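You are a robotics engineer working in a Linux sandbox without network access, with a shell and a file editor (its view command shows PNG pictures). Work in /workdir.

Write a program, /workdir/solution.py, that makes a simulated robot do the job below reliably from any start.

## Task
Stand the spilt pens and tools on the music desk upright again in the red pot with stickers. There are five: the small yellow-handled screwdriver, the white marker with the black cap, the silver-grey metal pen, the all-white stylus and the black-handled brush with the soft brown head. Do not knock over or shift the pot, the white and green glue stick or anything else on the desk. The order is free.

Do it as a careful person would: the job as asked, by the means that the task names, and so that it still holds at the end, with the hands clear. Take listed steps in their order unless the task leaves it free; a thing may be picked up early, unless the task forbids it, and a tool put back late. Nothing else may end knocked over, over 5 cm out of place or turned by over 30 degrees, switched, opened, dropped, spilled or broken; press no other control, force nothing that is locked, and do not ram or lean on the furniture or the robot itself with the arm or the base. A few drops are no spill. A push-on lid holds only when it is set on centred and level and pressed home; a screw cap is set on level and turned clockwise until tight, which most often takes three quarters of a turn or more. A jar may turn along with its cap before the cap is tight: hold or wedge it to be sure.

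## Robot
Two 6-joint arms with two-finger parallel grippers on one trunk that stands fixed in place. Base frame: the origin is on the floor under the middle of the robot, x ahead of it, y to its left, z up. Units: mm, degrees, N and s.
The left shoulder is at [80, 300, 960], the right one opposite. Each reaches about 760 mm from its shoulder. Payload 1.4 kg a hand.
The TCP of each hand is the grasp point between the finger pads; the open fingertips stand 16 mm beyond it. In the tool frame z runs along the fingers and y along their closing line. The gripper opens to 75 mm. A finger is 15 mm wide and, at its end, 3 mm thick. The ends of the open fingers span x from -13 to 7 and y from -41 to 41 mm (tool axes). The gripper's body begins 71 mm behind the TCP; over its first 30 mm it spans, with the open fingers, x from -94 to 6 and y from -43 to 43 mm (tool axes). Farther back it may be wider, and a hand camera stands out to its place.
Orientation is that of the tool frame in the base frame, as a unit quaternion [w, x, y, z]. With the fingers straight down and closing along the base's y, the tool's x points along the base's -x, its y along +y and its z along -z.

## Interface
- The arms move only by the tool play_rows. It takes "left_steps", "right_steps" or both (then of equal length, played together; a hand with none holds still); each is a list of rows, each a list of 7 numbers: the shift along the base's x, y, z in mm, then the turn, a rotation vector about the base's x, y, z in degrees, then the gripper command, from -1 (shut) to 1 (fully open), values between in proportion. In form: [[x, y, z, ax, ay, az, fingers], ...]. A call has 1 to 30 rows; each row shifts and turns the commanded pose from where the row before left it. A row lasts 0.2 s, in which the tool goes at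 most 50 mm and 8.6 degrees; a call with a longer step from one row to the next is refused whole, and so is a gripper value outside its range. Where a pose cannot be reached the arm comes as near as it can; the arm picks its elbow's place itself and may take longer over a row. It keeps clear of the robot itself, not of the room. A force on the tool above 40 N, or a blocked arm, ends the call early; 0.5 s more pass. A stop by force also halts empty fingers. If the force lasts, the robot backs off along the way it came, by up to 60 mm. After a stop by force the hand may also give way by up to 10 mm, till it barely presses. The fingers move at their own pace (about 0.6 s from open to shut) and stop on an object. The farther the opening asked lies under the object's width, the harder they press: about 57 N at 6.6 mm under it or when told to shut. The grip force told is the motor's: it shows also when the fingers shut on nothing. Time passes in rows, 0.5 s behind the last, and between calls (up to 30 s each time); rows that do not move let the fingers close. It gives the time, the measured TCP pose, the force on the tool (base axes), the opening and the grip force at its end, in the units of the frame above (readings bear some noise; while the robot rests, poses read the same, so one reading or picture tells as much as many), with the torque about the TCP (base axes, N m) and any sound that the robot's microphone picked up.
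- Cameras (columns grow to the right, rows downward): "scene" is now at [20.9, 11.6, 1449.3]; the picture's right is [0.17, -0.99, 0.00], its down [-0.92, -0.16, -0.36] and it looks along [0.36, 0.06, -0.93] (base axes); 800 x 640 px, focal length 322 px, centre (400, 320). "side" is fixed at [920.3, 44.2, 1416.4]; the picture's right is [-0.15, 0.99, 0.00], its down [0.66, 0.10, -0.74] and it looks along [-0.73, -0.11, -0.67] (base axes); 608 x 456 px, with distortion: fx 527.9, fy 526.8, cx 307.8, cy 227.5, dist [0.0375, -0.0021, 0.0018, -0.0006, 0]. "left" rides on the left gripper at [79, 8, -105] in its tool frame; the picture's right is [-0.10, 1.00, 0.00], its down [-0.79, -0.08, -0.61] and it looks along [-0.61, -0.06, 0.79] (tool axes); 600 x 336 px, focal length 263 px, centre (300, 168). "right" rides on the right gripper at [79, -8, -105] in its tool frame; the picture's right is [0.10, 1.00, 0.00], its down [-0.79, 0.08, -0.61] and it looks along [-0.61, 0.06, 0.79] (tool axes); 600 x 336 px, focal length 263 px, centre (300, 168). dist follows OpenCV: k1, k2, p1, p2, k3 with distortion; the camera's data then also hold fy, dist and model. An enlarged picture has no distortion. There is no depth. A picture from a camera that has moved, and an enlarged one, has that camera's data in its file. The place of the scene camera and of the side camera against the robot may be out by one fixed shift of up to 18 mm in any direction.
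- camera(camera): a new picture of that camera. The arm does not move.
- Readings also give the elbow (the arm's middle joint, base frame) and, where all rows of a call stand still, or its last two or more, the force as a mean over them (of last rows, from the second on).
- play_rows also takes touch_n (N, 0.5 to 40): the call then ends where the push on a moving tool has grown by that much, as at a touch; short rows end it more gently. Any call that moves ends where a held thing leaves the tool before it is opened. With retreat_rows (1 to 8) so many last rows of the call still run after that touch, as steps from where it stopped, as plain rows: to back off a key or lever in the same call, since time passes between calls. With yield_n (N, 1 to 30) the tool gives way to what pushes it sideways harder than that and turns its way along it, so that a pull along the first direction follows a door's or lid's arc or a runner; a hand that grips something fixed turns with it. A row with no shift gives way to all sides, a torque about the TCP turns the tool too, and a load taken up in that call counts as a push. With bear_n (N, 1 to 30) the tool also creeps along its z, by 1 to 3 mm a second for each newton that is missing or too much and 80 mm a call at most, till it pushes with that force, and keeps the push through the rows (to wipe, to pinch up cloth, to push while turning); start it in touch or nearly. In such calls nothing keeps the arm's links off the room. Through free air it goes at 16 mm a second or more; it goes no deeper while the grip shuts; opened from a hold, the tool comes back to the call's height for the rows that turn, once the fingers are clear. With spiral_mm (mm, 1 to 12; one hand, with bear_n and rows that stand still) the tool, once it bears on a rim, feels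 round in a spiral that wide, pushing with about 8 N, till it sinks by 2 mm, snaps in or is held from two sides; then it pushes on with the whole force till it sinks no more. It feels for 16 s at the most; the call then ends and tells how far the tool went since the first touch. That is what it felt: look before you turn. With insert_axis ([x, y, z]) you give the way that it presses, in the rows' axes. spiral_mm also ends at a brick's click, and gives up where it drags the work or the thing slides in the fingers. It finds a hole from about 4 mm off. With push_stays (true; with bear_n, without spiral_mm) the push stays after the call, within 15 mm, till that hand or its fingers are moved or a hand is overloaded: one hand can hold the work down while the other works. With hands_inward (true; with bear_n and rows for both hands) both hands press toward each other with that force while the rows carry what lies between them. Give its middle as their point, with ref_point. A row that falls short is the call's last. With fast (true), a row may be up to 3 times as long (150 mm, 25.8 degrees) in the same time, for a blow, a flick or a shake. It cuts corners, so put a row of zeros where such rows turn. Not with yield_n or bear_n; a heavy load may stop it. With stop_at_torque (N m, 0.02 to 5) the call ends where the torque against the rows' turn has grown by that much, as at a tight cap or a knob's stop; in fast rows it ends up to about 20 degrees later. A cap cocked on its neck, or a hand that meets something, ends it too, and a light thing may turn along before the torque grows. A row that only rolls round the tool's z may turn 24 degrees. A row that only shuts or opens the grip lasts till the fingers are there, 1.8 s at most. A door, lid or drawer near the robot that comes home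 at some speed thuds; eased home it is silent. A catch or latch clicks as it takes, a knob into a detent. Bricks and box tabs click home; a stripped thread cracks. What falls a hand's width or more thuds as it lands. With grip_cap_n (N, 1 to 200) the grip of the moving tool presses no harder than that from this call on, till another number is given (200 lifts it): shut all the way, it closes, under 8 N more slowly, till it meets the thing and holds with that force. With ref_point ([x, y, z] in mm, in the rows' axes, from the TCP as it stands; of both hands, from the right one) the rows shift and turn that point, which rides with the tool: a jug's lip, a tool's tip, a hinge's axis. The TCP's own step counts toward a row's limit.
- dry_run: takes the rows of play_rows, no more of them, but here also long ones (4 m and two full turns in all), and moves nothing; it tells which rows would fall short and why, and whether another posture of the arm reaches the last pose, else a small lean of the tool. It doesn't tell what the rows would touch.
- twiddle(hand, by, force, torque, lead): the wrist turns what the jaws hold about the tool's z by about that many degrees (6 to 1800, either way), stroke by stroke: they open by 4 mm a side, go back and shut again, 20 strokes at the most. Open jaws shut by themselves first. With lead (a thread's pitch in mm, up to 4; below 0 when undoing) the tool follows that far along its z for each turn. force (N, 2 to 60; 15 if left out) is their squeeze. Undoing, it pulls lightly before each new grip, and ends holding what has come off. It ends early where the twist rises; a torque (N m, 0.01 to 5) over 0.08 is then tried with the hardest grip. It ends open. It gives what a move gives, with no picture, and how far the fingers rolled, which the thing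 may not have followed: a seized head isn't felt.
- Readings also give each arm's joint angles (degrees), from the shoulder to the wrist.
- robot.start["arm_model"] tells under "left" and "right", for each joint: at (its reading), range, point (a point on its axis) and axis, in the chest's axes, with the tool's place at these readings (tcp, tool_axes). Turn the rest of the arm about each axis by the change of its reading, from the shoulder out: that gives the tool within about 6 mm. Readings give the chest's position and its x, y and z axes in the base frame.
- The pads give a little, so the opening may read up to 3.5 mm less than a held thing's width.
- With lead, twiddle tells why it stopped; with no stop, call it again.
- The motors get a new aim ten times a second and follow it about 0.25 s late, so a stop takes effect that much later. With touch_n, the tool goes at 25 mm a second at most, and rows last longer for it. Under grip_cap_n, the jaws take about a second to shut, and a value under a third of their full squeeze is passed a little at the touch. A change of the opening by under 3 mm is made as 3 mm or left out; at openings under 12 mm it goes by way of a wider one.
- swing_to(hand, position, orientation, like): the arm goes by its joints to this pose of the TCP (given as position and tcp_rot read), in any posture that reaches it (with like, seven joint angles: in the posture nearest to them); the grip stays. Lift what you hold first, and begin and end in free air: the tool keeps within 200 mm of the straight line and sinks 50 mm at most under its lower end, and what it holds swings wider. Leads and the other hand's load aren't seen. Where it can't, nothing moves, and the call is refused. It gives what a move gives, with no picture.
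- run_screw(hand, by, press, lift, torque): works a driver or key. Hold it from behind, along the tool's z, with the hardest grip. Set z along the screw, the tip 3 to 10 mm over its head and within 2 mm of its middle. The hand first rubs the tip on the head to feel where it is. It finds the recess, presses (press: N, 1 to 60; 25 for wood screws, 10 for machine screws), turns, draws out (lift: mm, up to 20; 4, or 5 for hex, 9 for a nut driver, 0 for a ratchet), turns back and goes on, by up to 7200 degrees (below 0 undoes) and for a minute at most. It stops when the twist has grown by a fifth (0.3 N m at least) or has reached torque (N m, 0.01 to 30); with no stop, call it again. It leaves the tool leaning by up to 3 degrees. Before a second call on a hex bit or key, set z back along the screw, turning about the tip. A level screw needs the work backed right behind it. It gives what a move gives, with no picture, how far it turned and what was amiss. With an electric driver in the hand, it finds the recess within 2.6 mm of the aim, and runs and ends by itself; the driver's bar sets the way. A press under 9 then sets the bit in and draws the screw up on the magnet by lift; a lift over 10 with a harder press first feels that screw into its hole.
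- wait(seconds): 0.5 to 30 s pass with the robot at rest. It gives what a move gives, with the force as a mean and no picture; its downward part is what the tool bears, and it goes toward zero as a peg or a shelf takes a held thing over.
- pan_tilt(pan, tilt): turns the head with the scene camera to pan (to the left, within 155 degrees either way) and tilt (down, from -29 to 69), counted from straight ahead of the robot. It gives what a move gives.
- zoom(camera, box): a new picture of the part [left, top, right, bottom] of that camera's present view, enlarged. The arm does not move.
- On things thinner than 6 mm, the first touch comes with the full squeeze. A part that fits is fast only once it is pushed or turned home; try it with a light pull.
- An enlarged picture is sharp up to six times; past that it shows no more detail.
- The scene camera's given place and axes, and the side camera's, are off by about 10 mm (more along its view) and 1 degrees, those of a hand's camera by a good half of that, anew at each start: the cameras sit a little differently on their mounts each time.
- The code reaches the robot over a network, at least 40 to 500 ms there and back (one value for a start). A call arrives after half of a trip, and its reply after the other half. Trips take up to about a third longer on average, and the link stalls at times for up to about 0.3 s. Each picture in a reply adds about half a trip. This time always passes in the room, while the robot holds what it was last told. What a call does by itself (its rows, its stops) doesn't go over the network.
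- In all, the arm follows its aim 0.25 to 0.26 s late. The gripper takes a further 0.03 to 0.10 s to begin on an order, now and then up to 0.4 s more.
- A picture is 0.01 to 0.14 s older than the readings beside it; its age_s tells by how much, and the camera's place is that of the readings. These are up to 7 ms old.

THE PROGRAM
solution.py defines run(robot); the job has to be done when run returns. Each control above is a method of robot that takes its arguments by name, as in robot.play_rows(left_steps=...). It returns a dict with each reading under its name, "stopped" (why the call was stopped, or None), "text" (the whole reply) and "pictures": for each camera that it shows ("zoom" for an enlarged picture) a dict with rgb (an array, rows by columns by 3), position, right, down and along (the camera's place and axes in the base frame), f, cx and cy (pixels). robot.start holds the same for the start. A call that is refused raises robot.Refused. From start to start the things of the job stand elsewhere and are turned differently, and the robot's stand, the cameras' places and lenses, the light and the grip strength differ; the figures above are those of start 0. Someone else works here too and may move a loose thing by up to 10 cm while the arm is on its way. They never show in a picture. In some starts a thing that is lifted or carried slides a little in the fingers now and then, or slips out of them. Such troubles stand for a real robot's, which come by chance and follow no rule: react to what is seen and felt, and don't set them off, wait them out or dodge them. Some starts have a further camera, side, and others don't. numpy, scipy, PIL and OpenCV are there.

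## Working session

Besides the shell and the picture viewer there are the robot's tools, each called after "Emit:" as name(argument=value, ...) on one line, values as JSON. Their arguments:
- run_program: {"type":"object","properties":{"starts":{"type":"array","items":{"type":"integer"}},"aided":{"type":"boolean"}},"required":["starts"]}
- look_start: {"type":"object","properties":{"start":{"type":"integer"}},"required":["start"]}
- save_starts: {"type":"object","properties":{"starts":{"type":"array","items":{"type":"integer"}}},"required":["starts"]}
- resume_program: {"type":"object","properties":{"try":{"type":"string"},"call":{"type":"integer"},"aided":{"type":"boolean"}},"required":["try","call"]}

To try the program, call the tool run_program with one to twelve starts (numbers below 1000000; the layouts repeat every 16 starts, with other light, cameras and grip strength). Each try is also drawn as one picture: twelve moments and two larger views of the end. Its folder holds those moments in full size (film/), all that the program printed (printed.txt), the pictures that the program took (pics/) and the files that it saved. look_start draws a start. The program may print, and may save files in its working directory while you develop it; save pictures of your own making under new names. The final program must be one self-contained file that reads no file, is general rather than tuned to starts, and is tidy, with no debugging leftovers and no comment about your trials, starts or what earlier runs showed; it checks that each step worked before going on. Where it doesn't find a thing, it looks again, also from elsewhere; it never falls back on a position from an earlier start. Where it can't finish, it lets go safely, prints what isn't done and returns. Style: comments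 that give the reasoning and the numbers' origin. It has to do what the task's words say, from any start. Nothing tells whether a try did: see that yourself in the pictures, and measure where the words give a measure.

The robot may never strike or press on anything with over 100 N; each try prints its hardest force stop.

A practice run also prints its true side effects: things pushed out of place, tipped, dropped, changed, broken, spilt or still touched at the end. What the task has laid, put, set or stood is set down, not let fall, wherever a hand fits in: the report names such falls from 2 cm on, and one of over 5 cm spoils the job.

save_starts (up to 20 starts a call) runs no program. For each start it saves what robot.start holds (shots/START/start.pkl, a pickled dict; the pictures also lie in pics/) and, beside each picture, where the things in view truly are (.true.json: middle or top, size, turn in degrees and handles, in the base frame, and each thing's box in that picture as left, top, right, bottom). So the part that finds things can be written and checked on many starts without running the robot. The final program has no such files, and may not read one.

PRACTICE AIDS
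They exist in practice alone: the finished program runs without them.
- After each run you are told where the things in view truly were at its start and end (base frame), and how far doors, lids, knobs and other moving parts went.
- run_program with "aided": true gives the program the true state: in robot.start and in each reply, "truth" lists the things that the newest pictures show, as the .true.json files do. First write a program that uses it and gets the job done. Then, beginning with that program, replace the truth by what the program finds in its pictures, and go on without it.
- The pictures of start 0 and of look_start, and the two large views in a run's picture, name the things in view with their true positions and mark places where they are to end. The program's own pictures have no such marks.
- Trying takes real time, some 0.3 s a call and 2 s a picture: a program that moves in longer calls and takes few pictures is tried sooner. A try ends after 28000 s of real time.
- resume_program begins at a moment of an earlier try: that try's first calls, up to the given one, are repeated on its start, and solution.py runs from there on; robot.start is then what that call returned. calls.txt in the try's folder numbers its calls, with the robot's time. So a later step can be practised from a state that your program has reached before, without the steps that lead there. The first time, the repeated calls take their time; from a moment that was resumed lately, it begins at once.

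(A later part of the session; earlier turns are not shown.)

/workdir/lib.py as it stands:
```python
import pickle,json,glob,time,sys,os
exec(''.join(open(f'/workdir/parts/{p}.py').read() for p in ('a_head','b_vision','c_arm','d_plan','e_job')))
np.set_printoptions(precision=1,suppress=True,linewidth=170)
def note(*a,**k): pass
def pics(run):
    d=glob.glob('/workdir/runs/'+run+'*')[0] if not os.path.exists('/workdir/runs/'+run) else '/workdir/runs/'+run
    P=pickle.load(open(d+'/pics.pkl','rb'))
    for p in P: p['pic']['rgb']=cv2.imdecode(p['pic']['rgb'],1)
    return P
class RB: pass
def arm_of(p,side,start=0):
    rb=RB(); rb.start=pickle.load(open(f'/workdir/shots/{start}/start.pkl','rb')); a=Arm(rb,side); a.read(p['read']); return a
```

```bash
cd /workdir && cat parts/b_vision.py; cat t10.py ins.sh lg.sh
```

```text
# --------------------------------------------------------------------------
# Seeing
# --------------------------------------------------------------------------

# The part of the desk's plane that the arms can work in, as a top view.
CELL = 2.0
MAP_X = np.arange(130.0, 800.0, CELL)
MAP_Y = np.arange(-300.0, 330.0, CELL)
MAP_POINTS = grid(MAP_X, MAP_Y, [DESK_Z]).reshape(len(MAP_X), len(MAP_Y), 3)


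class View:
    """A picture, its pinhole camera, and for each colour a map of how well each pixel fits it."""

    def __init__(self, picture, wood=None):
        self.rgb = cv2.GaussianBlur(picture["rgb"].astype(np.float32), (0, 0), 0.8)
        self.origin = np.array(picture["position"], float)
        self.axes = np.array([picture["right"], picture["down"], picture["along"]], float)
        self.focal = float(picture["f"])
        self.centre = np.array([picture["cx"], picture["cy"]]) - 0.5    # of pixel indices
        self.seen = np.ones(self.rgb.shape[:2], np.float32)             # 0 where the hand is in the way
        self.wood = self._wood_colour() if wood is None else wood
        self.maps = self._colour_maps()

    def _wood_colour(self):
        """The desk is by far the largest dull yellow area in the work space."""
        colours = self.sample(self.rgb, MAP_POINTS[::2, ::2]).reshape(-1, 3) + 1.0
        green, blue = colours[:, 1] / colours[:, 0], colours[:, 2] / colours[:, 1]
        like = (green > 0.72) & (green < 1.12) & (blue > 0.33) & (blue < 0.78) & (colours[:, 1] > 50)
        if like.sum() < 30:
            raise Setback("the desk is not in view")
        return np.median(colours[like], axis=0)

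    def _colour_maps(self):
        """Colours as ratios to the desk's, which cancels the light's strength and cast.

        On this scale colourless things have 0.4 to 0.5 more (log) blue than
        wood, the yellow handle 0.6 or more less, and the pot over 0.8 more red.
        """
        ratio = (self.rgb + 6.0) / (self.wood + 6.0).astype(np.float32)
        blue, red = np.log(ratio[..., 2] / ratio[..., 1]), np.log(ratio[..., 0] / ratio[..., 1])
        light = ratio[..., 1]
        wood = (ramp(blue, 0.33, 0.20) * ramp(blue, -0.42, -0.25) * ramp(abs(red), 0.32, 0.20)
                * ramp(light, 0.30, 0.42))
        # Brightness counts against the wood close by, so that shadows matter little.
        light = light * (cv2.blur(wood, (45, 45)) + 0.02) / (cv2.blur(wood * light, (45, 45)) + 0.02)
        colourless = ramp(blue, 0.16, 0.30) * ramp(red, 0.45, 0.25)
        yellow = ramp(blue, -0.22, -0.45) * ramp(light, 0.2, 0.35)
        maps = {
            "wood": wood,
            "other": 1.0 - wood,
            "plain": colourless,
            "white": colourless * ramp(light, 0.72, 0.95),
            "grey": colourless * (1.0 - 0.7 * ramp(light, 0.85, 1.10)),
            "dark": ramp(light, 0.80, 0.60) * ramp(blue, 0.05, 0.20) * ramp(red, 0.55, 0.40),
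            "yellow": yellow,
            "gold": 1.0 - colourless,
            "red": ramp(red, 0.45, 0.70) * ramp(red + blue, 0.40, 0.65) * ramp(ratio[..., 0], 0.12, 0.2),
            "green": ramp(red, -0.35, -0.50) * ramp(blue, 0.7, 0.5) * ramp(light, 0.3, 0.45),
        }
        return {name: image.astype(np.float32) for name, image in maps.items()}

    def pixels(self, points):
        local = (np.asarray(points) - self.origin) @ self.axes.T
        return self.centre + self.focal * local[..., :2] / np.maximum(local[..., 2:], 1.0)

    def ray(self, pixel):
        return unit(np.append((np.asarray(pixel) - self.centre) / self.focal, 1.0) @ self.axes)

    def sample(self, image, points):
        """The image's values where points (rows, columns, 3) show; 0 outside of it."""
        where = self.pixels(points).astype(np.float32)
        return np.concatenate([cv2.remap(image, where[i:i + 30000], None, cv2.INTER_LINEAR)
                               for i in range(0, len(where), 30000)])

    def outline(self, points, margin):
        """The mask of what a convex body with these corners covers, widened by some pixels."""
        mask = np.zeros(self.seen.shape, np.uint8)
        hull = cv2.convexHull(np.clip(self.pixels(points), -3000, 3000).round().astype(np.int32))
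        cv2.fillConvexPoly(mask, hull, 1)
        cv2.polylines(mask, [hull], True, 1, 2 * max(1, round(margin)))
        return mask > 0

    def agreement(self, inner, outers, colours, against, weights, least_seen=0.5):
        """How well the picture bears out each of many guessed outlines, from 0 to 1.

        An outline is a row of probes.  A probe's inner point should show its
        colour, and none of its outer points the colour that it is set against.
        Hidden probes are left out, but a guess loses in proportion where less
        than the share least_seen of it shows.
        """
        fits = np.prod([self.sample(self.seen, points) for points in (inner, *outers)], axis=0)
        seen = fits @ weights
        for colour in set(colours):
            fits[:, colours == colour] *= self.sample(self.maps[colour], inner[:, colours == colour])
        for colour, outer in product(set(against), outers):
            fits[:, against == colour] *= 1.0 - self.sample(self.maps[colour], outer[:, against == colour])
        return fits @ weights / np.maximum(seen, least_seen * weights.sum())


def best_fit(score, guess, spans, steps):
    """Search a grid round the guess for the highest score, then two finer ones round the best.

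    Where the score has a flat top, its middle is taken; so what cannot be seen stays as it was guessed.
    """
    guess, spans, steps = (np.array(v, float) for v in (guess, spans, steps))
    for _ in range(3):
        offsets = grid(*(step * np.arange(-round(span / step), round(span / step) + 1) for span, step in zip(spans, steps)))
        scores = np.concatenate([score(guess + offsets[i:i + 4000]) for i in range(0, len(offsets), 4000)])
        best = np.argmax(scores - 1e-4 * np.linalg.norm(offsets / steps, axis=1))
        weights = np.exp((scores - scores[best]) / 0.008) * (abs(offsets - offsets[best]) <= 4.5 * steps).all(axis=1)
        guess, spans, steps = guess + weights @ offsets / weights.sum(), np.minimum(spans, steps), steps / 3
    return guess, scores[best]


def bar_pattern(kind, start=-np.inf, stop=np.inf, pitch=5.0, paint=None, end_weight=7.0):
    """The outline of a thing, or of its stretch from start to stop, as probes.

    Gives each probe's inner point and two outer points (along and across the
    axis), its colour, the colour it is set against and its weight.  With
    paint, all parts count as that colour.
    """
    probes = []
    for a, b, diameter, colour in kind.parts:
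        count, colour = max(1, round((b - a) / pitch)), paint or colour
        inner, outer = (0.27 * diameter if diameter > 5 else 0.0), 0.62 * diameter + 2.0
        for n, side in product(range(count), (-1, 1)):
            s = a + (n + 0.5) * (b - a) / count
            # Half of the probes ask for bare wood beside it; the others ask only for
            # another colour, so that a thing which lies against another still counts.
            # Polished brass mirrors the wood, and is told only from the colourless parts next to it.
            against = paint or ("plain" if colour == "gold" else "other" if (n % 2) * 2 - 1 == side else colour)
            probes.append(((s, side * inner), (s, -outer), (s, outer), colour, against, (b - a) / count))
    # The ends and the borders between colours fix where it lies along its axis.
    borders = [(0.0, -1, kind.parts[0][3]), (kind.length, 1, kind.parts[-1][3])]
    borders += [(lower[1], out, part[3]) for lower, upper in zip(kind.parts, kind.parts[1:])
                for out, part in ((1, lower), (-1, upper)) if lower[3] != upper[3] and part[2] > 5 and not paint]
    for (s, out, colour), step in product(borders, (2.5, 6.0)):
        probes.append(((s - out * step, 0), (s + out * step, 0), (s + out * step, 0), paint or colour,
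                       paint or colour, end_weight))
    return tuple(np.array(column) for column in zip(*(p for p in probes if start <= p[0][0] <= stop)))


def bar_agreement(view, pattern, feet, axes, least_seen=0.5):
    """Scores for a round bar at each of the given places.  Its outline lies square to the sight line."""
    sideways = unit(np.cross(axes, feet - view.origin))
    inner, *outers = (feet[:, None] + spots[:, :1] * axes[:, None] + spots[:, 1:] * sideways[:, None]
                      for spots in pattern[:3])
    return view.agreement(inner, outers, *pattern[3:], least_seen)


def fit_lying(view, guess, pattern, pivot, spans, steps):
    """Move a lying thing along and across its axis, and turn it about pivot, until it fits best."""
    def placed(trials):
        axes = level(guess.bearing + trials[:, 2])
        centres = guess.at(pivot + trials[:, 0]) + trials[:, 1:2] * np.cross(UP, guess.axis)
        return centres - pivot * axes, axes

    best, score = best_fit(lambda t: bar_agreement(view, pattern, *placed(t)), (0, 0, 0), spans, steps)
    feet, axes = placed(best[None])
    return Thing(guess.kind, feet[0], axes[0]), score


def find_lying(view, kinds, enough=0.5):
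    """The things that lie on the desk, each with its score.  The best match goes first and claims its pixels."""
    # Each thing has a part about 10 mm thick at two thirds or at a third of its length, so
    # only narrow spots amid the wood need be tried for that point.
    other = view.sample(view.maps["other"] * view.seen, MAP_POINTS + 6.0 * UP)
    wood = view.sample(view.maps["wood"], MAP_POINTS + 6.0 * UP)
    spots = MAP_POINTS[(cv2.blur(other, (3, 3)) > 0.6) & (cv2.blur(wood, (13, 13)) > 0.25)][::2]
    if len(spots) == 0:
        return []
    candidates = []
    for kind in kinds:
        pivot = kind.length * (1 / 3 if kind.name == "brush" else 2 / 3)
        coarse, fine = bar_pattern(kind, pitch=16.0), bar_pattern(kind)
        centres = spots + kind.axis_z * UP
        bearings = np.arange(0.0, 360.0, 5.0)
        scores = np.array([bar_agreement(view, coarse, centres - pivot * axis, np.tile(axis, (len(spots), 1)), 0.8)
                           for axis in level(bearings)])
        for _ in range(4):
            turn, spot = np.unravel_index(np.argmax(scores), scores.shape)
            if scores[turn, spot] < 0.6 * enough:
                break
            axis = level(bearings[turn])
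            guess = Thing(kind, centres[spot] - pivot * axis, axis)
            thing = fit_lying(view, guess, fine, pivot, (21, 3, 4), (3, 1, 1))[0]
            candidates.append((thing, bar_agreement(view, fine, thing.foot[None], thing.axis[None], 0.9)[0]))
            offset = centres - centres[spot]
            same_line = (abs(offset @ np.cross(UP, axis)) < 9) & (abs(offset @ axis) < 110)
            scores[np.ix_(abs(wrapped(bearings - bearings[turn])) < 90, same_line)] = -1.0
    found = []
    for thing, score in sorted(candidates, key=lambda pair: -pair[1]):
        if score > enough and not any(o.kind.name == thing.kind.name or coincide(o, thing) for o, _ in found):
            found.append((thing, score))
    return found


def coincide(one, other):
    """Whether two matches run along the same pixels for a good part of their length."""
    gaps = np.linalg.norm(one.balls()[0][:, None, :2] - other.balls()[0][None, :, :2], axis=-1)
    return np.mean(gaps.min(axis=1) < 7.0) > 0.3


def ring(radius, z, bearings):
    return radius * level(np.asarray(bearings, float)) + z * UP


def pot_corners(centre, filled):
    """Corners of a body round the pot and its stickers, and round the things that lean in it."""
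    rings = [(POT_FOOT_RADIUS + 6, DESK_Z), (POT_RADIUS + 3, POT_RIM_Z)] + [(POT_RADIUS + 20, POT_RIM_Z + 55)] * filled
    return centre + np.concatenate([ring(radius, z, np.arange(0, 360, 15)) for radius, z in rings])


def glue_corners(centre):
    around = np.arange(0, 360, 45)
    return centre + np.concatenate([ring(GLUE_RADIUS, z, around) for z in (DESK_Z, DESK_Z + GLUE_HEIGHT)])


def find_pot(view, near=None):
    """The pot's axis as (x, y, 0), from its red outline, or None.

    The outline is the far half of the rim, the two sides and the near half of
    the foot.  The rim counts double, since that is where things go in.
    """
    def score(trials):
        centres = np.pad(trials, ((0, 0), (0, 1)))
        away = bearing_of(centres.mean(axis=0) - view.origin)

        def outline(margin):
            return np.concatenate(
                [ring(POT_RADIUS + margin, POT_RIM_Z, away + np.linspace(-90, 90, 36)),
                 ring(POT_FOOT_RADIUS + margin, DESK_Z + 2, away + np.linspace(110, 250, 8))]
                + [ring(POT_RADIUS - 1 + margin, z, [away - 90, away + 90]) for z in np.arange(775, 850, 15)])

        inner, outer = (np.concatenate([outline(2.0 * sign), outline(6.0 * sign)]) for sign in (-1, 1))
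        red = np.array(["red"] * len(inner))
        return view.agreement(centres[:, None] + inner, [centres[:, None] + outer], red, red, np.ones(len(red)))

    if near is None:
        red = view.sample(view.maps["red"], MAP_POINTS + (POT_RIM_Z - DESK_Z) * UP)
        filled = cv2.blur(red, (35, 35))
        near = MAP_POINTS[np.unravel_index(np.argmax(filled), filled.shape)]
        spans = (84, 40)    # the pot's near wall fills the top view as well as its mouth does
    else:
        spans = (16, 16)
    best, fit = best_fit(score, near[:2], spans, (4, 4))
    best, fit = best_fit(score, best, (3, 3), (1, 1))
    return np.append(best, 0.0) if fit > 0.4 else None


def find_rim(view, guess, tip, sight):
    """The middle of the pot's rim and the pot's axes, seen by a hand's camera from close beside it; or None.

    The outline is the two sides, and the rim's near arc from below or its far
    arc from above.  Its width gives the distance and its bend the height.  The
    guess comes from the head, which has placed the held thing's tip in the pot
    to some 7 mm across its line of sight, but only to 25 mm along it.
    """
    away = unit((guess - view.origin) * (1, 1, 0))
    frame = np.array([away, np.cross(UP, away), UP])
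    tangent = np.degrees(np.arccos(min(POT_RADIUS / np.linalg.norm((guess - view.origin)[:2]), 0.7)))
    across = np.linspace(-1, 1, 30)
    beside = unit(np.cross(UP, sight))
    doubts = np.array([25.0 * sight, 7.0 * beside, 7.0 * np.cross(sight, beside)])

    def outline(margin, above):
        arc = across * (180.0 - tangent) if above else 180.0 + across * tangent
        sides = [ring(POT_RADIUS - depth / 28 + margin, -depth, [180.0 - tangent, 180.0 + tangent])
                 for depth in np.arange(3.0, 30.0, 4.0)]
        return np.concatenate([ring(POT_RADIUS - 1.0 + margin, margin, arc)] + sides) @ frame

    def score(centres, leans, margins):
        turns = Rotation.from_rotvec(np.radians(leans) @ frame[:2]).as_matrix()
        above = (((view.origin - centres) * turns[..., 2]).sum(axis=1) > 0).astype(int)
        inner, outer = (centres[:, None] + np.array([np.concatenate([outline(sign * m, up) for m in margins])
                                                     for up in (False, True)])[above] @ np.swapaxes(turns, 1, 2)
                        for sign in (-1, 1))
        red = np.array(["red"] * inner.shape[1])
        off = (np.einsum("ni,nij->nj", tip - centres, turns) - (tip - guess)) @ np.linalg.inv(doubts)
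        return (view.agreement(inner, [outer], red, red, np.ones(len(red)), 0.6)
                - 0.02 * (off ** 2).sum(axis=1) - 0.01 * ((leans / 6.0) ** 2).sum(axis=1))

    coarse = best_fit(lambda t: score(guess + t @ doubts, 0.0 * t[:, :2], (2.5, 6.0)), (0, 0, 0), (2, 3, 3), (0.2, 0.5, 0.5))[0]
    near = guess + coarse @ doubts
    best, fit = best_fit(lambda t: score(near + t[:, :3] @ frame, t[:, 3:], (0.7, 2.0)),
                         np.zeros(5), (6, 2, 4, 6, 9), (3, 2, 2, 3, 3))
    centre, turn = near + best[:3] @ frame, Rotation.from_rotvec(np.radians(best[3:]) @ frame[:2]).as_matrix()
    note("rim", coarse=coarse, best=best, fit=fit, view=view, rim=(centre, turn), case=(guess, tip, sight))
    return (centre, turn) if fit > 0.4 else None


def find_glue(view):
    """The glue stick's axis as (x, y, 0), or None: white, with a green band 13 to 28 mm up."""
    heights = np.tile(np.arange(16.0, GLUE_HEIGHT, 6.0), 2)
    sides = np.repeat([-1.0, 1.0], len(heights) // 2)
    colours = np.append(np.where(heights < 30, "green", "white"), "white")
    weights = np.append(np.where(heights < 30, 3.0, 1.0), 5.0)

    def score(trials):
        centres = np.pad(trials, ((0, 0), (0, 1)))[:, None] + DESK_Z * UP
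        sideways = unit(np.cross(UP, centres - view.origin))
        away = np.cross(sideways, UP)
        inner, outer = (np.concatenate([centres + heights[:, None] * UP + radius * sides[:, None] * sideways - 5 * away,
                                        centres + GLUE_HEIGHT * UP + radius * away], axis=1)
                        for radius in (GLUE_RADIUS - 3.5, GLUE_RADIUS + 4.0))
        return view.agreement(inner, [outer], colours, colours, weights)

    white = view.sample(view.maps["white"], MAP_POINTS + 70.0 * UP)
    wood = view.sample(view.maps["wood"], MAP_POINTS + 70.0 * UP)
    spots = MAP_POINTS[(cv2.blur(white, (5, 5)) > 0.7) & (cv2.blur(wood, (21, 21)) > 0.15)][:, :2]
    if len(spots) == 0:
        return None
    best, fit = best_fit(score, spots[np.argmax(score(spots))], (10, 4), (2, 2))
    note("glue", best=best, fit=fit)
    return np.append(best, 0.0) if fit > 0.6 else None


def find_camera_shift(view, position, rotation):
    """Where a hand's camera truly sits, less its given place (tool frame), from the shut fingers' point; or None."""
    sight = unit(TIP_CORNER - (view.origin - position) @ rotation)
    sideways = np.array([0.0, 1.0, 0.0])
    upward = unit(np.cross(sideways, sight))
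    # Seen from the camera the two fingers make one wedge, which widens by 0.165 mm a side for each mm back.
    back = np.tile([3.0, 6.0, 10.0, 14.0, 18.0, 22.0], 2)[:, None]
    sides = np.repeat([-1.0, 1.0], 6)[:, None] * sideways
    edges = TIP_CORNER - back * (0, 0, 1) + sides * (1.3 + 0.165 * back)
    inner, outer = (np.concatenate([edges + way * sides, [TIP_CORNER + way * upward]]) for way in (-0.7, 0.7))
    dark, weights = np.array(["dark"] * len(inner)), np.append(np.ones(len(edges)), 6.0)
    seen, view.seen = view.seen, np.ones_like(view.seen)

    def score(trials):
        moves = (trials @ [sideways, upward])[:, None]
        return view.agreement(position + (inner + moves) @ rotation.T, [position + (outer + moves) @ rotation.T],
                              dark, dark, weights)

    best, fit = best_fit(score, (0, 0), (12, 12), (0.75, 0.75))
    view.seen = seen
    note("camera", best=best, fit=fit)
    return -best @ [sideways, upward] if fit > 0.6 else None


def mark_changes(view, before):
    """Add a map "new" of what differs from an earlier view.  A shadow keeps the hue, and takes under half the light."""
    change = np.log((view.rgb + 12.0) / (before.rgb + 12.0))
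    still = (view.maps["wood"] > 0.5) & (before.maps["wood"] > 0.5) | (view.maps["red"] > 0.5) & (before.maps["red"] > 0.5)
    if still.any():
        change -= np.median(change[still], axis=0)
    light = change.mean(axis=-1)
    hue = abs(change - light[..., None]).max(axis=-1)
    view.maps["new"] = np.max([ramp(hue, 0.09, 0.20), ramp(light, 0.15, 0.35), ramp(light, -0.6, -0.9)], axis=0)


def find_held(sightings, at):
    """Where a held thing is in the last of some head views, how far it has turned in the fingers, and the score.

    Each sighting is a view with its changes marked, the thing as the arm's
    readings have it, and the fingers' closing line.  One horizontal offset and
    one turn in the fingers, which hold it at "at", must fit all of them.  Only
    the lower part is used, since the fingers hide the rest.
    """
    pattern = bar_pattern(sightings[0][1].kind, stop=at - 40.0, pitch=4.0, paint="new", end_weight=22.0)

    def placed(thing, closing, trials):
        angles = np.radians(trials[:, 2:])
        axes = np.cos(angles) * thing.axis + np.sin(angles) * np.cross(closing, thing.axis)
        return thing.at(at) + np.pad(trials[:, :2], ((0, 0), (0, 1))) - at * axes, axes

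    def score(trials):
        fits = [bar_agreement(view, pattern, *placed(thing, closing, trials)) for view, thing, closing in sightings]
        return np.mean(fits, axis=0) - (np.hypot(trials[:, 0], trials[:, 1]) / 150) ** 2 - (trials[:, 2] / 80) ** 2

    best, fit = best_fit(score, (0, 0, 0), (54, 54, 30), (3, 3, 3))
    feet, axes = placed(*sightings[-1][1:], best[None])
    note("held", best=best, fit=fit)
    # What shows as its lower end from above is that end's near edge.
    kind, away = sightings[0][1].kind, unit((feet[0] - sightings[0][0].origin) * (1, 1, 0))
    return Thing(kind, feet[0] + kind.diameter(0.0) / 2 * away, axes[0]), best[2], fit


def added_to_pot(view, before, pot):
    """The area (mm2) of what is new in and over the pot's mouth, and is not the pot itself."""
    mark_changes(view, before)
    mouth = view.outline(pot + np.concatenate([ring(POT_RADIUS + r, POT_RIM_Z + z, np.arange(0, 360, 15))
                                               for r, z in ((-4, 0), (10, 35))]), 1)
    new = (view.maps["new"] > 0.5) & (view.maps["red"] < 0.5) & mouth
    new = cv2.morphologyEx(new.astype(np.uint8), cv2.MORPH_OPEN, np.ones((5, 5), np.uint8))
    return new.sum() * (np.linalg.norm(pot + POT_RIM_Z * UP - view.origin) / view.focal) ** 2


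exec(open('lib.py').read())
np.set_printoptions(precision=0,suppress=True,linewidth=170)
for s in [int(a) for a in sys.argv[1:]] or range(16):
    rb=RB(); rb.start=pickle.load(open(f'shots/{s}/start.pkl','rb'))
    arms=[Arm(rb,'right'),Arm(rb,'left')]
    import functools
    fl=find_lying; find_lying=functools.partial(fl,enough=0.35)
    desk=Desk(View(rb.start["pictures"]["scene"]),set(),True); find_lying=fl
    o=f'{s} pot {desk.pot[:2]}'
    t0=time.time()
    for t in sorted(desk.lying,key=lambda t:t.kind.name):
        c={'screwdriver':0,'brush':4}.get(t.kind.name,2)
        g,_,m=plan_direct(desk,arms,t,c,[])
        o+=f' | {t.kind.name[:3]} {m:.2f}'
        if g:
            st,ms=best_standing(desk,g.arm,g.load(g.facing(t)),c)
            o+=f' {g.arm.side[0]}{st.azimuth} l{st.lean:.0f}d{st.drop:.0f}'
        if m<0.55:
            g,p,m=plan_move(desk,arms,t,c,[])
            o+=f' =>{m:.2f}'
    print(o)
#!/bin/bash
# compact insertion log
grep -E "choice|inside| in |TRUE|setback|rim |!!" runs/$1/dev.txt | sed -E 's/ t[0-9]+ (choice|inside|in|rim|setback)/ \1/; s/arm=(.) p.*q\[[^]]*\]/\1/; s/thing=<(\w+)[^>]*>/\1/; s/place=<[^>]*>/MOVE/; s/place=None//; s/ +/ /g; s/\[ /[/g; s/ \]/]/g; s/coarse=\[[^]]*\] //; s/touched=False//; s/ grip=/ /' | awk '/choice/{printf "\n"} {printf "%s |",$0}' | sed 's/ TRUE//g' | cut -c1-${2:-700}; echo
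#!/bin/bash
# lg.sh run pattern [width]
grep -E "$2" runs/$1/dev.txt | sed -E 's/standing=Standing//; s/ q\[[^]]*\]//; s/ ms\[[^]]*\]//; s/ +/ /g; s/\[ /[/g; s/ \]/]/g; s/azimuth=/az/; s/ read=<[a-z]+ / rd</; s/ guess=<[^>]*>//' | cut -c1-${3:-200}
```

```bash
cd /workdir && sed -e 's/set(),True)/set(),False)/' t10.py > t10e.py && timeout 500 python3 t10e.py 3 1 19 17
```

```text
3 pot [ 376. -118.] | bru -inf =>0.72 | mar 1.00 r40 l14d6 | met 0.96 r40 l14d6 | scr -inf =>0.77 | sty 0.95 r40 l14d6
1 pot [ 552. -134.] | bru -inf =>0.53 | mar -inf =>0.75 | met 0.54 l-50 l14d11 =>0.79 | scr 1.16 r20 l14d6 | sty 0.58 l-40 l19d11
19 pot [ 388. -120.] | bru -inf =>0.60 | mar 0.98 r40 l14d6 | met 0.95 r40 l14d6 | scr -inf =>0.85 | sty 0.97 r40 l14d6
17 pot [ 554. -154.] | bru -inf =>-inf | mar -inf =>0.74 | met 0.53 l-50 l14d11 =>0.77 | scr 1.17 r20 l14d6 | sty 0.58 l-40 l19d11
```

Emit:
run_program(starts=[3,0,2,4], aided=true)

```text
start 3: the program ran to its end; ended at 498 s after 308 calls; force stops 0; side effects: pen pot was pushed out of place; picture: runs/015_start3/film.png
truly, at the start (base frame, mm): make-up brush middle [491.0, 29.0, 766.0], turned -169.0 degrees; pen pot middle [381.0, -112.0, 805.0], turned 158.0 degrees; small screwdriver middle [245.0, -140.0, 756.0], turned -90.0 degrees; fine marker middle [270.0, 60.0, 756.0], turned -90.0 degrees; steel pen middle [247.0, 35.0, 755.0], turned -90.0 degrees; stylus middle [243.0, -17.0, 754.0], turned -90.0 degrees; keypad slash key middle [352.0, 311.0, 777.0], slid to -0.0 (shut 0.0, open 4.0); keypad star key middle [352.0, 293.0, 777.0], slid to -0.0 (shut 0.0, open 4.0); keypad number-lock key middle [352.0, 330.0, 777.0], slid to -0.0 (shut 0.0, open 4.0); keypad minus key middle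 [352.0, 274.0, 777.0], slid to -0.0 (shut 0.0, open 4.0); pause key middle [379.0, 354.0, 777.0], slid to -0.0 (shut 0.0, open 4.0); keypad eight key middle [333.0, 312.0, 777.0], slid to -0.0 (shut 0.0, open 4.0); keypad nine key middle [333.0, 293.0, 777.0], slid to -0.0 (shut 0.0, open 4.0); page-up key middle [352.0, 354.0, 777.0], slid to -0.0 (shut 0.0, open 4.0); keypad seven key middle [333.0, 331.0, 777.0], slid to -0.0 (shut 0.0, open 4.0); scroll key middle [379.0, 373.0, 777.0], slid to -0.0 (shut 0.0, open 4.0)
truly, at the end (base frame, mm): make-up brush middle [484.0, -196.0, 835.0], turned 0.0 degrees; pen pot middle [478.0, -180.0, 805.0], turned 163.0 degrees; small screwdriver middle [478.0, -171.0, 810.0], turned 136.0 degrees; fine marker middle [480.0, -182.0, 819.0], turned 113.0 degrees; steel pen middle [486.0, -160.0, 822.0], turned -68.0 degrees; stylus middle [491.0, -193.0, 813.0], turned -61.0 degrees; keypad star key middle [352.0, 293.0, 777.0], slid to -0.0 (shut 0.0, open 4.0); keypad slash key middle [352.0, 311.0, 777.0], slid to -0.0 (shut 0.0, open 4.0); keypad minus key middle [352.0, 274.0, 777.0], slid to -0.0 (shut 0.0, open 4.0); keypad number-lock key middle [352.0, 330.0, 777.0], slid to -0.0 (shut 0.0, open 4.0); pause key middle [379.0, 354.0, 777.0], slid to -0.0 (shut 0.0, open 4.0); keypad nine key middle [333.0, 293.0, 777.0], slid to -0.0 (shut 0.0, open 4.0); keypad eight key middle [333.0, 312.0, 777.0], slid to -0.0 (shut 0.0, open 4.0); page-up key middle [352.0, 354.0, 777.0], slid to -0.0 (shut 0.0, open 4.0); keypad seven key middle [333.0, 331.0, 777.0], slid to -0.0 (shut 0.0, open 4.0); scroll key middle [379.0, 373.0, 777.0], slid to -0.0 (shut 0.0, open 4.0)
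truly, parts that move: keypad slash key slides from 0 (shut) to 4 (open) mm: -0 at the start, -0 to -0 on the way, -0 at the end; keypad star key slides from 0 (shut) to 4 (open) mm: -0 at the start, -0 to -0 on the way, -0 at the end; keypad number-lock key slides from 0 (shut) to 4 (open) mm: -0 at the start, -0 to -0 on the way, -0 at the end; keypad minus key slides from 0 (shut) to 4 (open) mm: -0 at the start, -0 to -0 on the way, -0 at the end; pause key slides from 0 (shut) to 4 (open) mm: -0 at the start, -0 to -0 on the way, -0 at the end; keypad eight key slides from 0 (shut) to 4 (open) mm: -0 at the start, -0 to -0 on the way, -0 at the end; keypad nine key slides from 0 (shut) to 4 (open) mm: -0 at the start, -0 to -0 on the way, -0 at the end; page-up key slides from 0 (shut) to 4 (open) mm: -0 at the start, -0 to -0 on the way, -0 at the end
marker: the right arm stopped: stopped in row 2 (right hand): the held thing left the tool; the commanded pose is now the measured one
All five stand in the pot.

start 0: the program ran to its end; ended at 391 s after 224 calls; force stops 0; side effects: none; picture: runs/015_start0/film.png
truly, at the start (base frame, mm): make-up brush middle [492.0, 58.0, 766.0], turned 150.0 degrees; pen pot middle [535.0, -97.0, 805.0], turned -162.0 degrees; small screwdriver middle [295.0, -90.0, 756.0], turned -90.0 degrees; fine marker middle [320.0, 110.0, 756.0], turned -90.0 degrees; steel pen middle [297.0, 85.0, 755.0], turned -90.0 degrees; stylus middle [293.0, 33.0, 754.0], turned -90.0 degrees; mouse main button middle [394.0, 285.0, 776.0], slid to -0.0 (shut 0.0, open 1.0); keypad minus key middle [402.0, 324.0, 777.0], slid to -0.0 (shut 0.0, open 4.0); keypad plus key middle [373.0, 324.0, 777.0], slid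 to -0.0 (shut 0.0, open 4.0); mouse wheel middle [398.0, 269.0, 776.0], turned to -0.0 degrees (shut 0.0, open 360.0); keypad star key middle [402.0, 343.0, 777.0], slid to -0.0 (shut 0.0, open 4.0); keypad nine key middle [383.0, 343.0, 777.0], slid to -0.0 (shut 0.0, open 4.0); mouse menu button middle [402.0, 253.0, 776.0], slid to -0.0 (shut 0.0, open 1.0); keypad six key middle [364.0, 343.0, 777.0], slid to -0.0 (shut 0.0, open 4.0); keypad slash key middle [402.0, 361.0, 777.0], slid to -0.0 (shut 0.0, open 4.0); keypad eight key middle [383.0, 362.0, 777.0], slid to -0.0 (shut 0.0, open 4.0)
truly, at the end (base frame, mm): make-up brush middle [539.0, -118.0, 834.0], turned -1.0 degrees; pen pot middle [534.0, -97.0, 805.0], turned -162.0 degrees; small screwdriver middle [547.0, -114.0, 813.0], turned -43.0 degrees; fine marker middle [552.0, -82.0, 821.0], turned -157.0 degrees; steel pen middle [537.0, -97.0, 822.0], turned -121.0 degrees; stylus middle [516.0, -107.0, 814.0], turned -145.0 degrees; keypad minus key middle [402.0, 324.0, 777.0], slid to -0.0 (shut 0.0, open 4.0); mouse main button middle [394.0, 285.0, 776.0], slid to -0.0 (shut 0.0, open 1.0); keypad plus key middle [373.0, 324.0, 777.0], slid to -0.0 (shut 0.0, open 4.0); mouse wheel middle [398.0, 269.0, 776.0], turned to -0.0 degrees (shut 0.0, open 360.0); keypad star key middle [402.0, 343.0, 777.0], slid to -0.0 (shut 0.0, open 4.0); keypad nine key middle [383.0, 343.0, 777.0], slid to -0.0 (shut 0.0, open 4.0); mouse menu button middle [402.0, 253.0, 776.0], slid to -0.0 (shut 0.0, open 1.0); keypad six key middle [364.0, 343.0, 777.0], slid to -0.0 (shut 0.0, open 4.0); keypad slash key middle [402.0, 361.0, 777.0], slid to -0.0 (shut 0.0, open 4.0); keypad eight key middle [383.0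, 362.0, 777.0], slid to -0.0 (shut 0.0, open 4.0)
truly, parts that move: mouse main button slides from 0 (shut) to 1 (open) mm: -0 at the start, -0 to -0 on the way, -0 at the end; keypad minus key slides from 0 (shut) to 4 (open) mm: -0 at the start, -0 to -0 on the way, -0 at the end; keypad plus key slides from 0 (shut) to 4 (open) mm: -0 at the start, -0 to -0 on the way, -0 at the end; mouse wheel turns from 0 (shut) to 360 (open) degrees: -0 at the start, -0 to -0 on the way, -0 at the end; keypad star key slides from 0 (shut) to 4 (open) mm: -0 at the start, -0 to -0 on the way, -0 at the end; keypad nine key slides from 0 (shut) to 4 (open) mm: -0 at the start, -0 to -0 on the way, -0 at the end; mouse menu button slides from 0 (shut) to 1 (open) mm: -0 at the start, -0 to -0 on the way, -0 at the end; keypad six key slides from 0 (shut) to 4 (open) mm: -0 at the start, -0 to -0 on the way, -0 at the end
All five stand in the pot.

start 2: the program ran to its end; ended at 465 s after 315 calls; force stops 0; side effects: none; picture: runs/015_start2/film.png
truly, at the start (base frame, mm): make-up brush middle [506.0, 123.0, 766.0], turned -83.0 degrees; pen pot middle [548.0, -41.0, 805.0], turned -108.0 degrees; small screwdriver middle [345.0, -40.0, 756.0], turned -90.0 degrees; fine marker middle [370.0, 160.0, 756.0], turned -90.0 degrees; steel pen middle [347.0, 135.0, 755.0], turned -90.0 degrees; stylus middle [343.0, 83.0, 754.0], turned -90.0 degrees; computer mouse middle [417.0, 311.0, 772.0], turned -76.0 degrees; mouse wheel middle [448.0, 319.0, 776.0], turned to -0.0 degrees (shut 0.0, open 360.0); mouse menu button middle [452.0, 303.0, 776.0], slid to -0.0 (shut 0.0, open 1.0); mouse main button middle [444.0, 335.0, 776.0], slid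 to -0.0 (shut 0.0, open 1.0); keypad enter key middle [385.0, 374.0, 777.0], slid to -0.0 (shut 0.0, open 4.0); keypad plus key middle [423.0, 374.0, 777.0], slid to -0.0 (shut 0.0, open 4.0); keypad minus key middle [452.0, 374.0, 777.0], slid to -0.0 (shut 0.0, open 4.0); keypad three key middle [395.0, 393.0, 777.0], slid to -0.0 (shut 0.0, open 4.0); keypad six key middle [414.0, 393.0, 777.0], slid to -0.0 (shut 0.0, open 4.0); keypad dot key middle [376.0, 393.0, 777.0], slid to -0.0 (shut 0.0, open 4.0)
truly, at the end (base frame, mm): make-up brush middle [533.0, -35.0, 829.0], turned 125.0 degrees; pen pot middle [552.0, -39.0, 805.0], turned -107.0 degrees; small screwdriver middle [557.0, -39.0, 811.0], turned -54.0 degrees; fine marker middle [556.0, -18.0, 819.0], turned 105.0 degrees; steel pen middle [544.0, -65.0, 824.0], turned -113.0 degrees; stylus middle [543.0, -20.0, 814.0], turned -37.0 degrees; computer mouse middle [417.0, 311.0, 772.0], turned -76.0 degrees; mouse wheel middle [448.0, 319.0, 776.0], turned to -0.0 degrees (shut 0.0, open 360.0); mouse main button middle [444.0, 335.0, 776.0], slid to -0.0 (shut 0.0, open 1.0); mouse menu button middle [452.0, 303.0, 776.0], slid to -0.0 (shut 0.0, open 1.0); keypad enter key middle [385.0, 374.0, 777.0], slid to -0.0 (shut 0.0, open 4.0); keypad plus key middle [423.0, 374.0, 777.0], slid to -0.0 (shut 0.0, open 4.0); keypad three key middle [395.0, 393.0, 777.0], slid to -0.0 (shut 0.0, open 4.0); keypad minus key middle [452.0, 374.0, 777.0], slid to -0.0 (shut 0.0, open 4.0); keypad six key middle [414.0, 393.0, 777.0], slid to -0.0 (shut 0.0, open 4.0); keypad dot key middle [376.0, 393.0, 777.0], slid to -0.0 (shut 0.0, open 4.0)
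truly, parts that move: mouse wheel turns from 0 (shut) to 360 (open) degrees: -0 at the start, -0 to -0 on the way, -0 at the end; mouse menu button slides from 0 (shut) to 1 (open) mm: -0 at the start, -0 to -0 on the way, -0 at the end; mouse main button slides from 0 (shut) to 1 (open) mm: -0 at the start, -0 to -0 on the way, -0 at the end; keypad enter key slides from 0 (shut) to 4 (open) mm: -0 at the start, -0 to -0 on the way, -0 at the end; keypad plus key slides from 0 (shut) to 4 (open) mm: -0 at the start, -0 to -0 on the way, -0 at the end; keypad minus key slides from 0 (shut) to 4 (open) mm: -0 at the start, -0 to -0 on the way, -0 at the end; keypad three key slides from 0 (shut) to 4 (open) mm: -0 at the start, -0 to -0 on the way, -0 at the end; keypad six key slides from 0 (shut) to 4 (open) mm: -0 at the start, -0 to -0 on the way, -0 at the end
marker: it is not where it was
stylus: it is not where it was
marker: it is not where it was
Not in the pot: metal pen

start 4: the program ran to its end; ended at 599 s after 373 calls; force stops 0; side effects: none; picture: runs/015_start4/film.png
truly, at the start (base frame, mm): make-up brush middle [490.0, 80.0, 766.0], turned -90.0 degrees; pen pot middle [462.0, -98.0, 805.0], turned 84.0 degrees; small screwdriver middle [295.0, -90.0, 756.0], turned -90.0 degrees; fine marker middle [320.0, 110.0, 756.0], turned -90.0 degrees; steel pen middle [297.0, 85.0, 755.0], turned -90.0 degrees; stylus middle [293.0, 33.0, 754.0], turned -90.0 degrees; mouse main button middle [394.0, 285.0, 776.0], slid to -0.0 (shut 0.0, open 1.0); keypad minus key middle [402.0, 324.0, 777.0], slid to -0.0 (shut 0.0, open 4.0); mouse wheel middle [398.0, 269.0, 776.0], turned to -0.0 degrees (shut 0.0, open 360.0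); keypad plus key middle [373.0, 324.0, 777.0], slid to -0.0 (shut 0.0, open 4.0); keypad star key middle [402.0, 343.0, 777.0], slid to -0.0 (shut 0.0, open 4.0); keypad nine key middle [383.0, 343.0, 777.0], slid to -0.0 (shut 0.0, open 4.0); mouse menu button middle [402.0, 253.0, 776.0], slid to -0.0 (shut 0.0, open 1.0); keypad six key middle [364.0, 343.0, 777.0], slid to -0.0 (shut 0.0, open 4.0); keypad slash key middle [402.0, 361.0, 777.0], slid to -0.0 (shut 0.0, open 4.0); keypad eight key middle [383.0, 362.0, 777.0], slid to -0.0 (shut 0.0, open 4.0)
truly, at the end (base frame, mm): make-up brush middle [465.0, -105.0, 835.0], turned 29.0 degrees; pen pot middle [459.0, -96.0, 805.0], turned 85.0 degrees; small screwdriver middle [444.0, -109.0, 812.0], turned 63.0 degrees; fine marker middle [477.0, -90.0, 818.0], turned -178.0 degrees; steel pen middle [465.0, -89.0, 819.0], turned -137.0 degrees; stylus middle [461.0, -77.0, 814.0], turned -64.0 degrees; mouse main button middle [394.0, 285.0, 776.0], slid to -0.0 (shut 0.0, open 1.0); keypad minus key middle [402.0, 324.0, 777.0], slid to -0.0 (shut 0.0, open 4.0); keypad plus key middle [373.0, 324.0, 777.0], slid to -0.0 (shut 0.0, open 4.0); mouse wheel middle [398.0, 269.0, 776.0], turned to -0.0 degrees (shut 0.0, open 360.0); keypad star key middle [402.0, 343.0, 777.0], slid to -0.0 (shut 0.0, open 4.0); keypad nine key middle [383.0, 343.0, 777.0], slid to -0.0 (shut 0.0, open 4.0); mouse menu button middle [402.0, 253.0, 776.0], slid to -0.0 (shut 0.0, open 1.0); keypad six key middle [364.0, 343.0, 777.0], slid to -0.0 (shut 0.0, open 4.0); keypad enter key middle [335.0, 324.0, 777.0], slid to -0.0 (shut 0.0, open 4.0); keypad slash key middle [402.0, 361.0, 777.0], slid to -0.0 (shut 0.0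, open 4.0)
truly, parts that move: mouse main button slides from 0 (shut) to 1 (open) mm: -0 at the start, -0 to -0 on the way, -0 at the end; keypad minus key slides from 0 (shut) to 4 (open) mm: -0 at the start, -0 to -0 on the way, -0 at the end; mouse wheel turns from 0 (shut) to 360 (open) degrees: -0 at the start, -0 to -0 on the way, -0 at the end; keypad plus key slides from 0 (shut) to 4 (open) mm: -0 at the start, -0 to -0 on the way, -0 at the end; keypad star key slides from 0 (shut) to 4 (open) mm: -0 at the start, -0 to -0 on the way, -0 at the end; keypad nine key slides from 0 (shut) to 4 (open) mm: -0 at the start, -0 to -0 on the way, -0 at the end; mouse menu button slides from 0 (shut) to 1 (open) mm: -0 at the start, -0 to -0 on the way, -0 at the end; keypad six key slides from 0 (shut) to 4 (open) mm: -0 at the start, -0 to -0 on the way, -0 at the end
stylus: it is no longer under the fingers
stylus: the left arm stopped: stopped in row 8 (left hand): the held thing left the tool; the commanded pose is now the measured one
brush: it does not go down to the pot's floor
All five stand in the pot.
```

```bash
cd /workdir && ./ins.sh 015_start3; ./lg.sh 015_start3 "survey" 220; echo; ./ins.sh 015_start2;  ./lg.sh 015_start2 "survey|added|search" 220
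```

```text
 POT 381,-112 |
#4 choice marke <r f0 at123 a10 r0 p6> merit=0.98 | POT 461,-92 | !! play_rows stopped in row 2 (right hand): the held thing left the tool; the commanded pose is now the measured one [] |#19 setback trouble=the right arm stopped: stopped in row 2 (right hand): the held thing left the tool; the commanded pose is now the measured one r | POT 478,-180 |
#25 choice screw <r f0 at116 a10 r0 p10> merit=1.18 | screw 11,10 t18 f896 | screw 39,-5 t18 f896 | screw 8,-9 t18 f783 |#56 rim d014 best=[-2.8 1.5 -2. -2.7 -4.8] fit=0.85 |#56 inside error=[-11.7 5. -24.] sag=13.01 r  | screw -5,-6 t18 f757 |#60 in d015 r short=3.29 place=0  | screw 0,2 t33 f750 |
#66 choice metal <r f0 at126 a10 r0 p10> merit=1.36 | pen 6,9 t19 f903 | pen 37,-4 t19 f902 | screw 2,-5 t32 f750; pen 6,-2 t20 f774 |#98 rim d024 best=[-4.1 1.1 -2.2 -2.4 -4.8] fit=0.86 |#98 inside error=[-5.9 5.3 -15.4] sag=13.27 r  | pen 0,3 t19 f756 |#101 in d025 r short=3.17 place=1  | pen 9,13 t30 f753 |
#107 choice stylu <r f0 at119 a10 r0 p10> merit=1.24 | stylu 1,16 t19 f901 | stylu 36,1 t19 f903 | stylu 1,-8 t19 f787 |#138 rim d034 best=[-2.4 1.8 -1.4 -4. -4.6] fit=0.82 |#138 inside error=[-2.7 -4.8 -29.] sag=13.97 r  | screw 1,-3 t32 f750; stylu -4,-14 t19 f758 |#143 in d035 r short=4.99 place=2  | stylu 6,-13 t31 f752 |
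#149 choice marke <l f0 at123 a10 r-8 p6> merit=0.77 | marke 1,16 t7 f911 | marke 11,8 t7 f912 | marke 6,6 t6 f879 |#178 in d046 l short=117.10 place=3 touched=True | marke -17,12 t7 f791 |#192 rim d047 best=[3.7 0.6 -0.1 -2. 2.4] fit=0.89 |#192 inside error=[5.9 -4.7 -28.6] sag=-0.47 l  | marke -8,4 t6 f790; pen 11,13 t28 f753 |#195 in d048 l short=33.74 place=1 touched=True | screw 1,-1 t33 f750; marke 3,-11 t7 f808; pen 10,16 t28 f753; stylu 7,-10 t31 f752 |#208 in d049 l short=54.65 place=4 touched=True | marke -11,-7 t7 f783; stylu 8,-12 t31 f752 |#224 in d050 l short=28.16 place=2 touched=True | screw 0,2 t33 f750; marke 1,-9 t25 f753 |
#230 choice brush <l f1 at55 a-25 r0 p10> MOVE merit=0.79 |
#257 choice brush <r f0 at112 a20 r0 p10> merit=0.99 | brush 10,28 t12 f901 | brush 28,8 t12 f901 | brush 44,9 t26 f908 | brush 40,7 t26 f904 | brush 16,-10 t26 f800; screw 0,5 t32 f750; marke 3,-6 t27 f754 |#296 rim d070 best=[-5.3 -0.7 -1.5 0.2 -2.6] fit=0.71 |#296 inside error=[-17.7 -2.8 -38.1] sag=13.20 r  | brush -1,-13 t26 f764 |#302 in d071 r short=7.52 place=4  | brush 6,-16 t31 f752; screw 0,9 t32 f750; marke 2,-2 t28 f753; pen 8,20 t27 f753; stylu 13,-13 t29 f752 |

#3 t2 survey d001 desk=pot[376.8 -118.1] glue[549.9 -35.2 0.] marke[264. 56.]b-1(0.98) stylu[239. -22.]b180(0.93) brush[488. 26.]b-170(0.93) screw[237. -147.]b-0(0.87) metal[241. 31.]b180(0.76)
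#24 t50 survey d007 desk=pot[474.1 -190.6] glue[549.9 -35.2 0.] marke[264. 110.]b-3(0.99) stylu[239. -22.]b180(0.93) brush[488. 25.]b-170(0.93) screw[237. -147.]b0(0.87) metal[241. 31.]b-180(0.78)
#65 t114 survey d016 desk=pot[473.9 -190.5] glue[549.9 -35.3 0.] marke[264. 110.]b-3(0.99) stylu[239. -22.]b-0(0.93) brush[488. 26.]b-170(0.93) metal[241. 31.]b0(0.79)
#106 t180 survey d026 desk=pot[474.1 -190.7] glue[549.9 -35.2 0.] marke[264. 110.]b-3(0.99) stylu[239. -22.]b-0(0.93) brush[488. 26.]b-170(0.93)
#148 t245 survey d036 desk=pot[474.4 -190.6] glue[549.8 -35.3 0.] marke[264. 110.]b-3(0.99) brush[488. 25.]b-170(0.92)
#229 t368 survey d051 desk=pot[474.7 -190.8] glue[549.9 -35.3 0.] brush[488. 26.]b-170(0.92)
#256 t414 survey d059 desk=pot[474.7 -190.8] glue[549.9 -35.4 0.] brush[415. -30.]b145(0.95)
#307 t493 survey d072 desk=pot[473.2 -190.3] glue[549.9 -35.3 0.] 

 POT 548,-41 |
#4 choice screw <r f0 at116 a0 r0 p10> merit=0.93 | screw 20,6 t16 f897 | screw 44,2 t15 f894 | screw 13,-2 t16 f781 |#38 rim d009 best=[-0.4 -0.4 -0.4 1.8 -1.1] fit=0.90 |#38 inside error=[-20.4 2.8 -22.7] sag=9.52 r  | screw -6,-1 t16 f758 |#42 in d010 r short=5.43 place=0  | screw 0,1 t33 f751 |
#48 choice stylu <l f0 at119 a10 r8 p10> merit=1.18 | pen 20,41 t15 f925 | pen 13,-13 t15 f921 | pen -1,-6 t6 f919 | pen 1,-3 t6 f922 | pen -25,12 t5 f803 |#88 rim d022 best=[5. 1.9 -2.7 -7.5 6.] fit=0.71 |#88 inside error=[10. -5.9 -21.6] sag=1.40 l  | pen -17,6 t5 f782 |#92 in d023 l short=6.50 place=1  | pen -8,-17 t29 f753 |
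#98 choice marke <l f0 at123 a10 r0 p10> merit=1.24 |#101 setback trouble=it is not where it was l |
#107 choice stylu <l f1 at119 a10 r0 p10> merit=1.20 |#113 setback trouble=it is not where it was l |
#119 choice marke <l f0 at123 a10 r0 p10> merit=0.94 |#125 setback trouble=it is not where it was l |
#131 choice marke <r f1 at123 a10 r0 p10> merit=0.91 | marke 17,1 t12 f896 | marke 33,2 t11 f901 | POT 551,-40; screw 4,-4 t32 f751; marke -2,-1 t11 f779; pen -9,-21 t27 f753 |#163 rim d039 best=[2.1 -0. -2.5 4.1 -4.6] fit=0.70 |#163 inside error=[0.4 16.4 -21.3] sag=11.04 r  | marke -2,14 t11 f758; pen -1,-18 t30 f753 |#167 in d040 r short=5.53 place=1  | marke 10,20 t21 f753 |
#173 choice stylu <r f1 at119 a-10 r-8 p10> merit=0.94 | stylu 26,15 t18 f904 | stylu 31,5 t18 f900 | screw 7,-7 t32 f751; pen 4,-23 t26 f754; stylu 6,-4 t17 f794 |#204 rim d049 best=[-0.4 -0.9 1. 1.8 -0.4] fit=0.97 |#204 inside error=[-9.6 -0.9 -36.] sag=9.68 r touched=True |#205 in d050 r short=42.03 place=2 touched=True | stylu -6,0 t17 f758 |#222 in d051 r short=4.68 place=0  | stylu 0,6 t26 f752 |
#228 choice brush <l f0 at112 a-10 r0 p10> merit=0.63 | brush 17,-23 t14 f887 | brush 31,-13 t14 f888 | brush 20,-8 t13 f847; POT 553,-40; screw 7,-6 t32 f751; pen 5,-21 t27 f753; stylu 0,6 t26 f752 |#258 in d062 l short=109.46 place=3 touched=True | brush 2,5 t12 f783; marke -4,24 t22 f753; stylu -10,13 t24 f752 |#270 rim d063 best=[-1.8 1.3 1.2 -4.7 -1.1] fit=0.74 |#270 inside error=[-14. 2.6 -28.7] sag=3.96 l  | brush -7,8 t12 f767; POT 552,-40; marke -4,27 t21 f753; stylu -15,21 t24 f752 |#275 in d064 l short=23.83 place=1 touched=True | brush -2,-10 t3 f759; screw 3,-2 t32 f751; marke 4,22 t26 f754; pen -7,-26 t23 f753; stylu -9,19 t28 f752 |#293 in d065 l short=16.69 place=4 touched=Tr

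#3 t1 survey d001 desk=pot[592.6 -33.1] glue[699.7 85.7 0.] stylu[380. 95.]b1(0.97) marke[403. 176.]b0(0.96) brush[544. 137.]b-80(0.93) metal[384. 150.]b1(0.89) screw[382. -30.]b0(0.85)
#47 t68 survey d011 desk=pot[592.5 -33.] glue[699.7 85.7 0.] stylu[380. 95.]b1(0.97) marke[403. 176.]b0(0.96) brush[544. 137.]b-80(0.93) metal[384. 150.]b1(0.89)
#48 t68 added d012 added=719.70
#97 t141 survey d024 desk=pot[591.7 -32.5] glue[699.6 85.6 0.] stylu[380. 96.]b1(0.97) marke[401. 177.]b0(0.95) brush[544. 137.]b-80(0.93)
#106 t157 survey d026 desk=pot[591.7 -32.5] glue[699.6 85.6 0.] stylu[380. 96.]b-179(0.97) marke[401. 177.]b0(0.95) brush[544. 137.]b-80(0.93)
#118 t180 survey d029 desk=pot[591.7 -32.5] glue[699.7 85.6 0.] stylu[380. 96.]b-180(0.97) marke[401. 177.]b1(0.95) brush[545. 137.]b-80(0.93)
#130 t204 survey d032 desk=pot[591.7 -32.5] glue[699.6 85.6 0.] stylu[380. 96.]b0(0.97) marke[401. 177.]b1(0.95) brush[544. 137.]b-80(0.93)
#172 t265 survey d041 desk=pot[595.1 -32.] glue[699.8 85.6 0.] stylu[380. 96.]b-180(0.97) brush[545. 137.]b-80(0.92)
#173 t265 added d042 added=1757.14
#227 t333 survey d052 desk=pot[595.1 -32.] glue[699.8 85.6 0.] brush[545. 137.]b-80(0.92)
#228 t333 added d053 added=1387.27
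#298 t425 survey d066 desk=pot[596.7 -32.1] glue[699.7 85.8 0.] 
#299 t425 added d067 added=2169.13
#302 t435 search d068 arm=r p[499.9 -100. 911.3] gap75.1 found=[]
#306 t444 search d069 arm=l p[439.8 19.1 912.5] gap75.1 found=[]
#310 t453 search d070 arm=r p[340.2 60.3 911.8] gap75.1 found=[]
#314 t462 search d071 arm=l p[342. 37.7 910.2] gap75.1 found=[]
```

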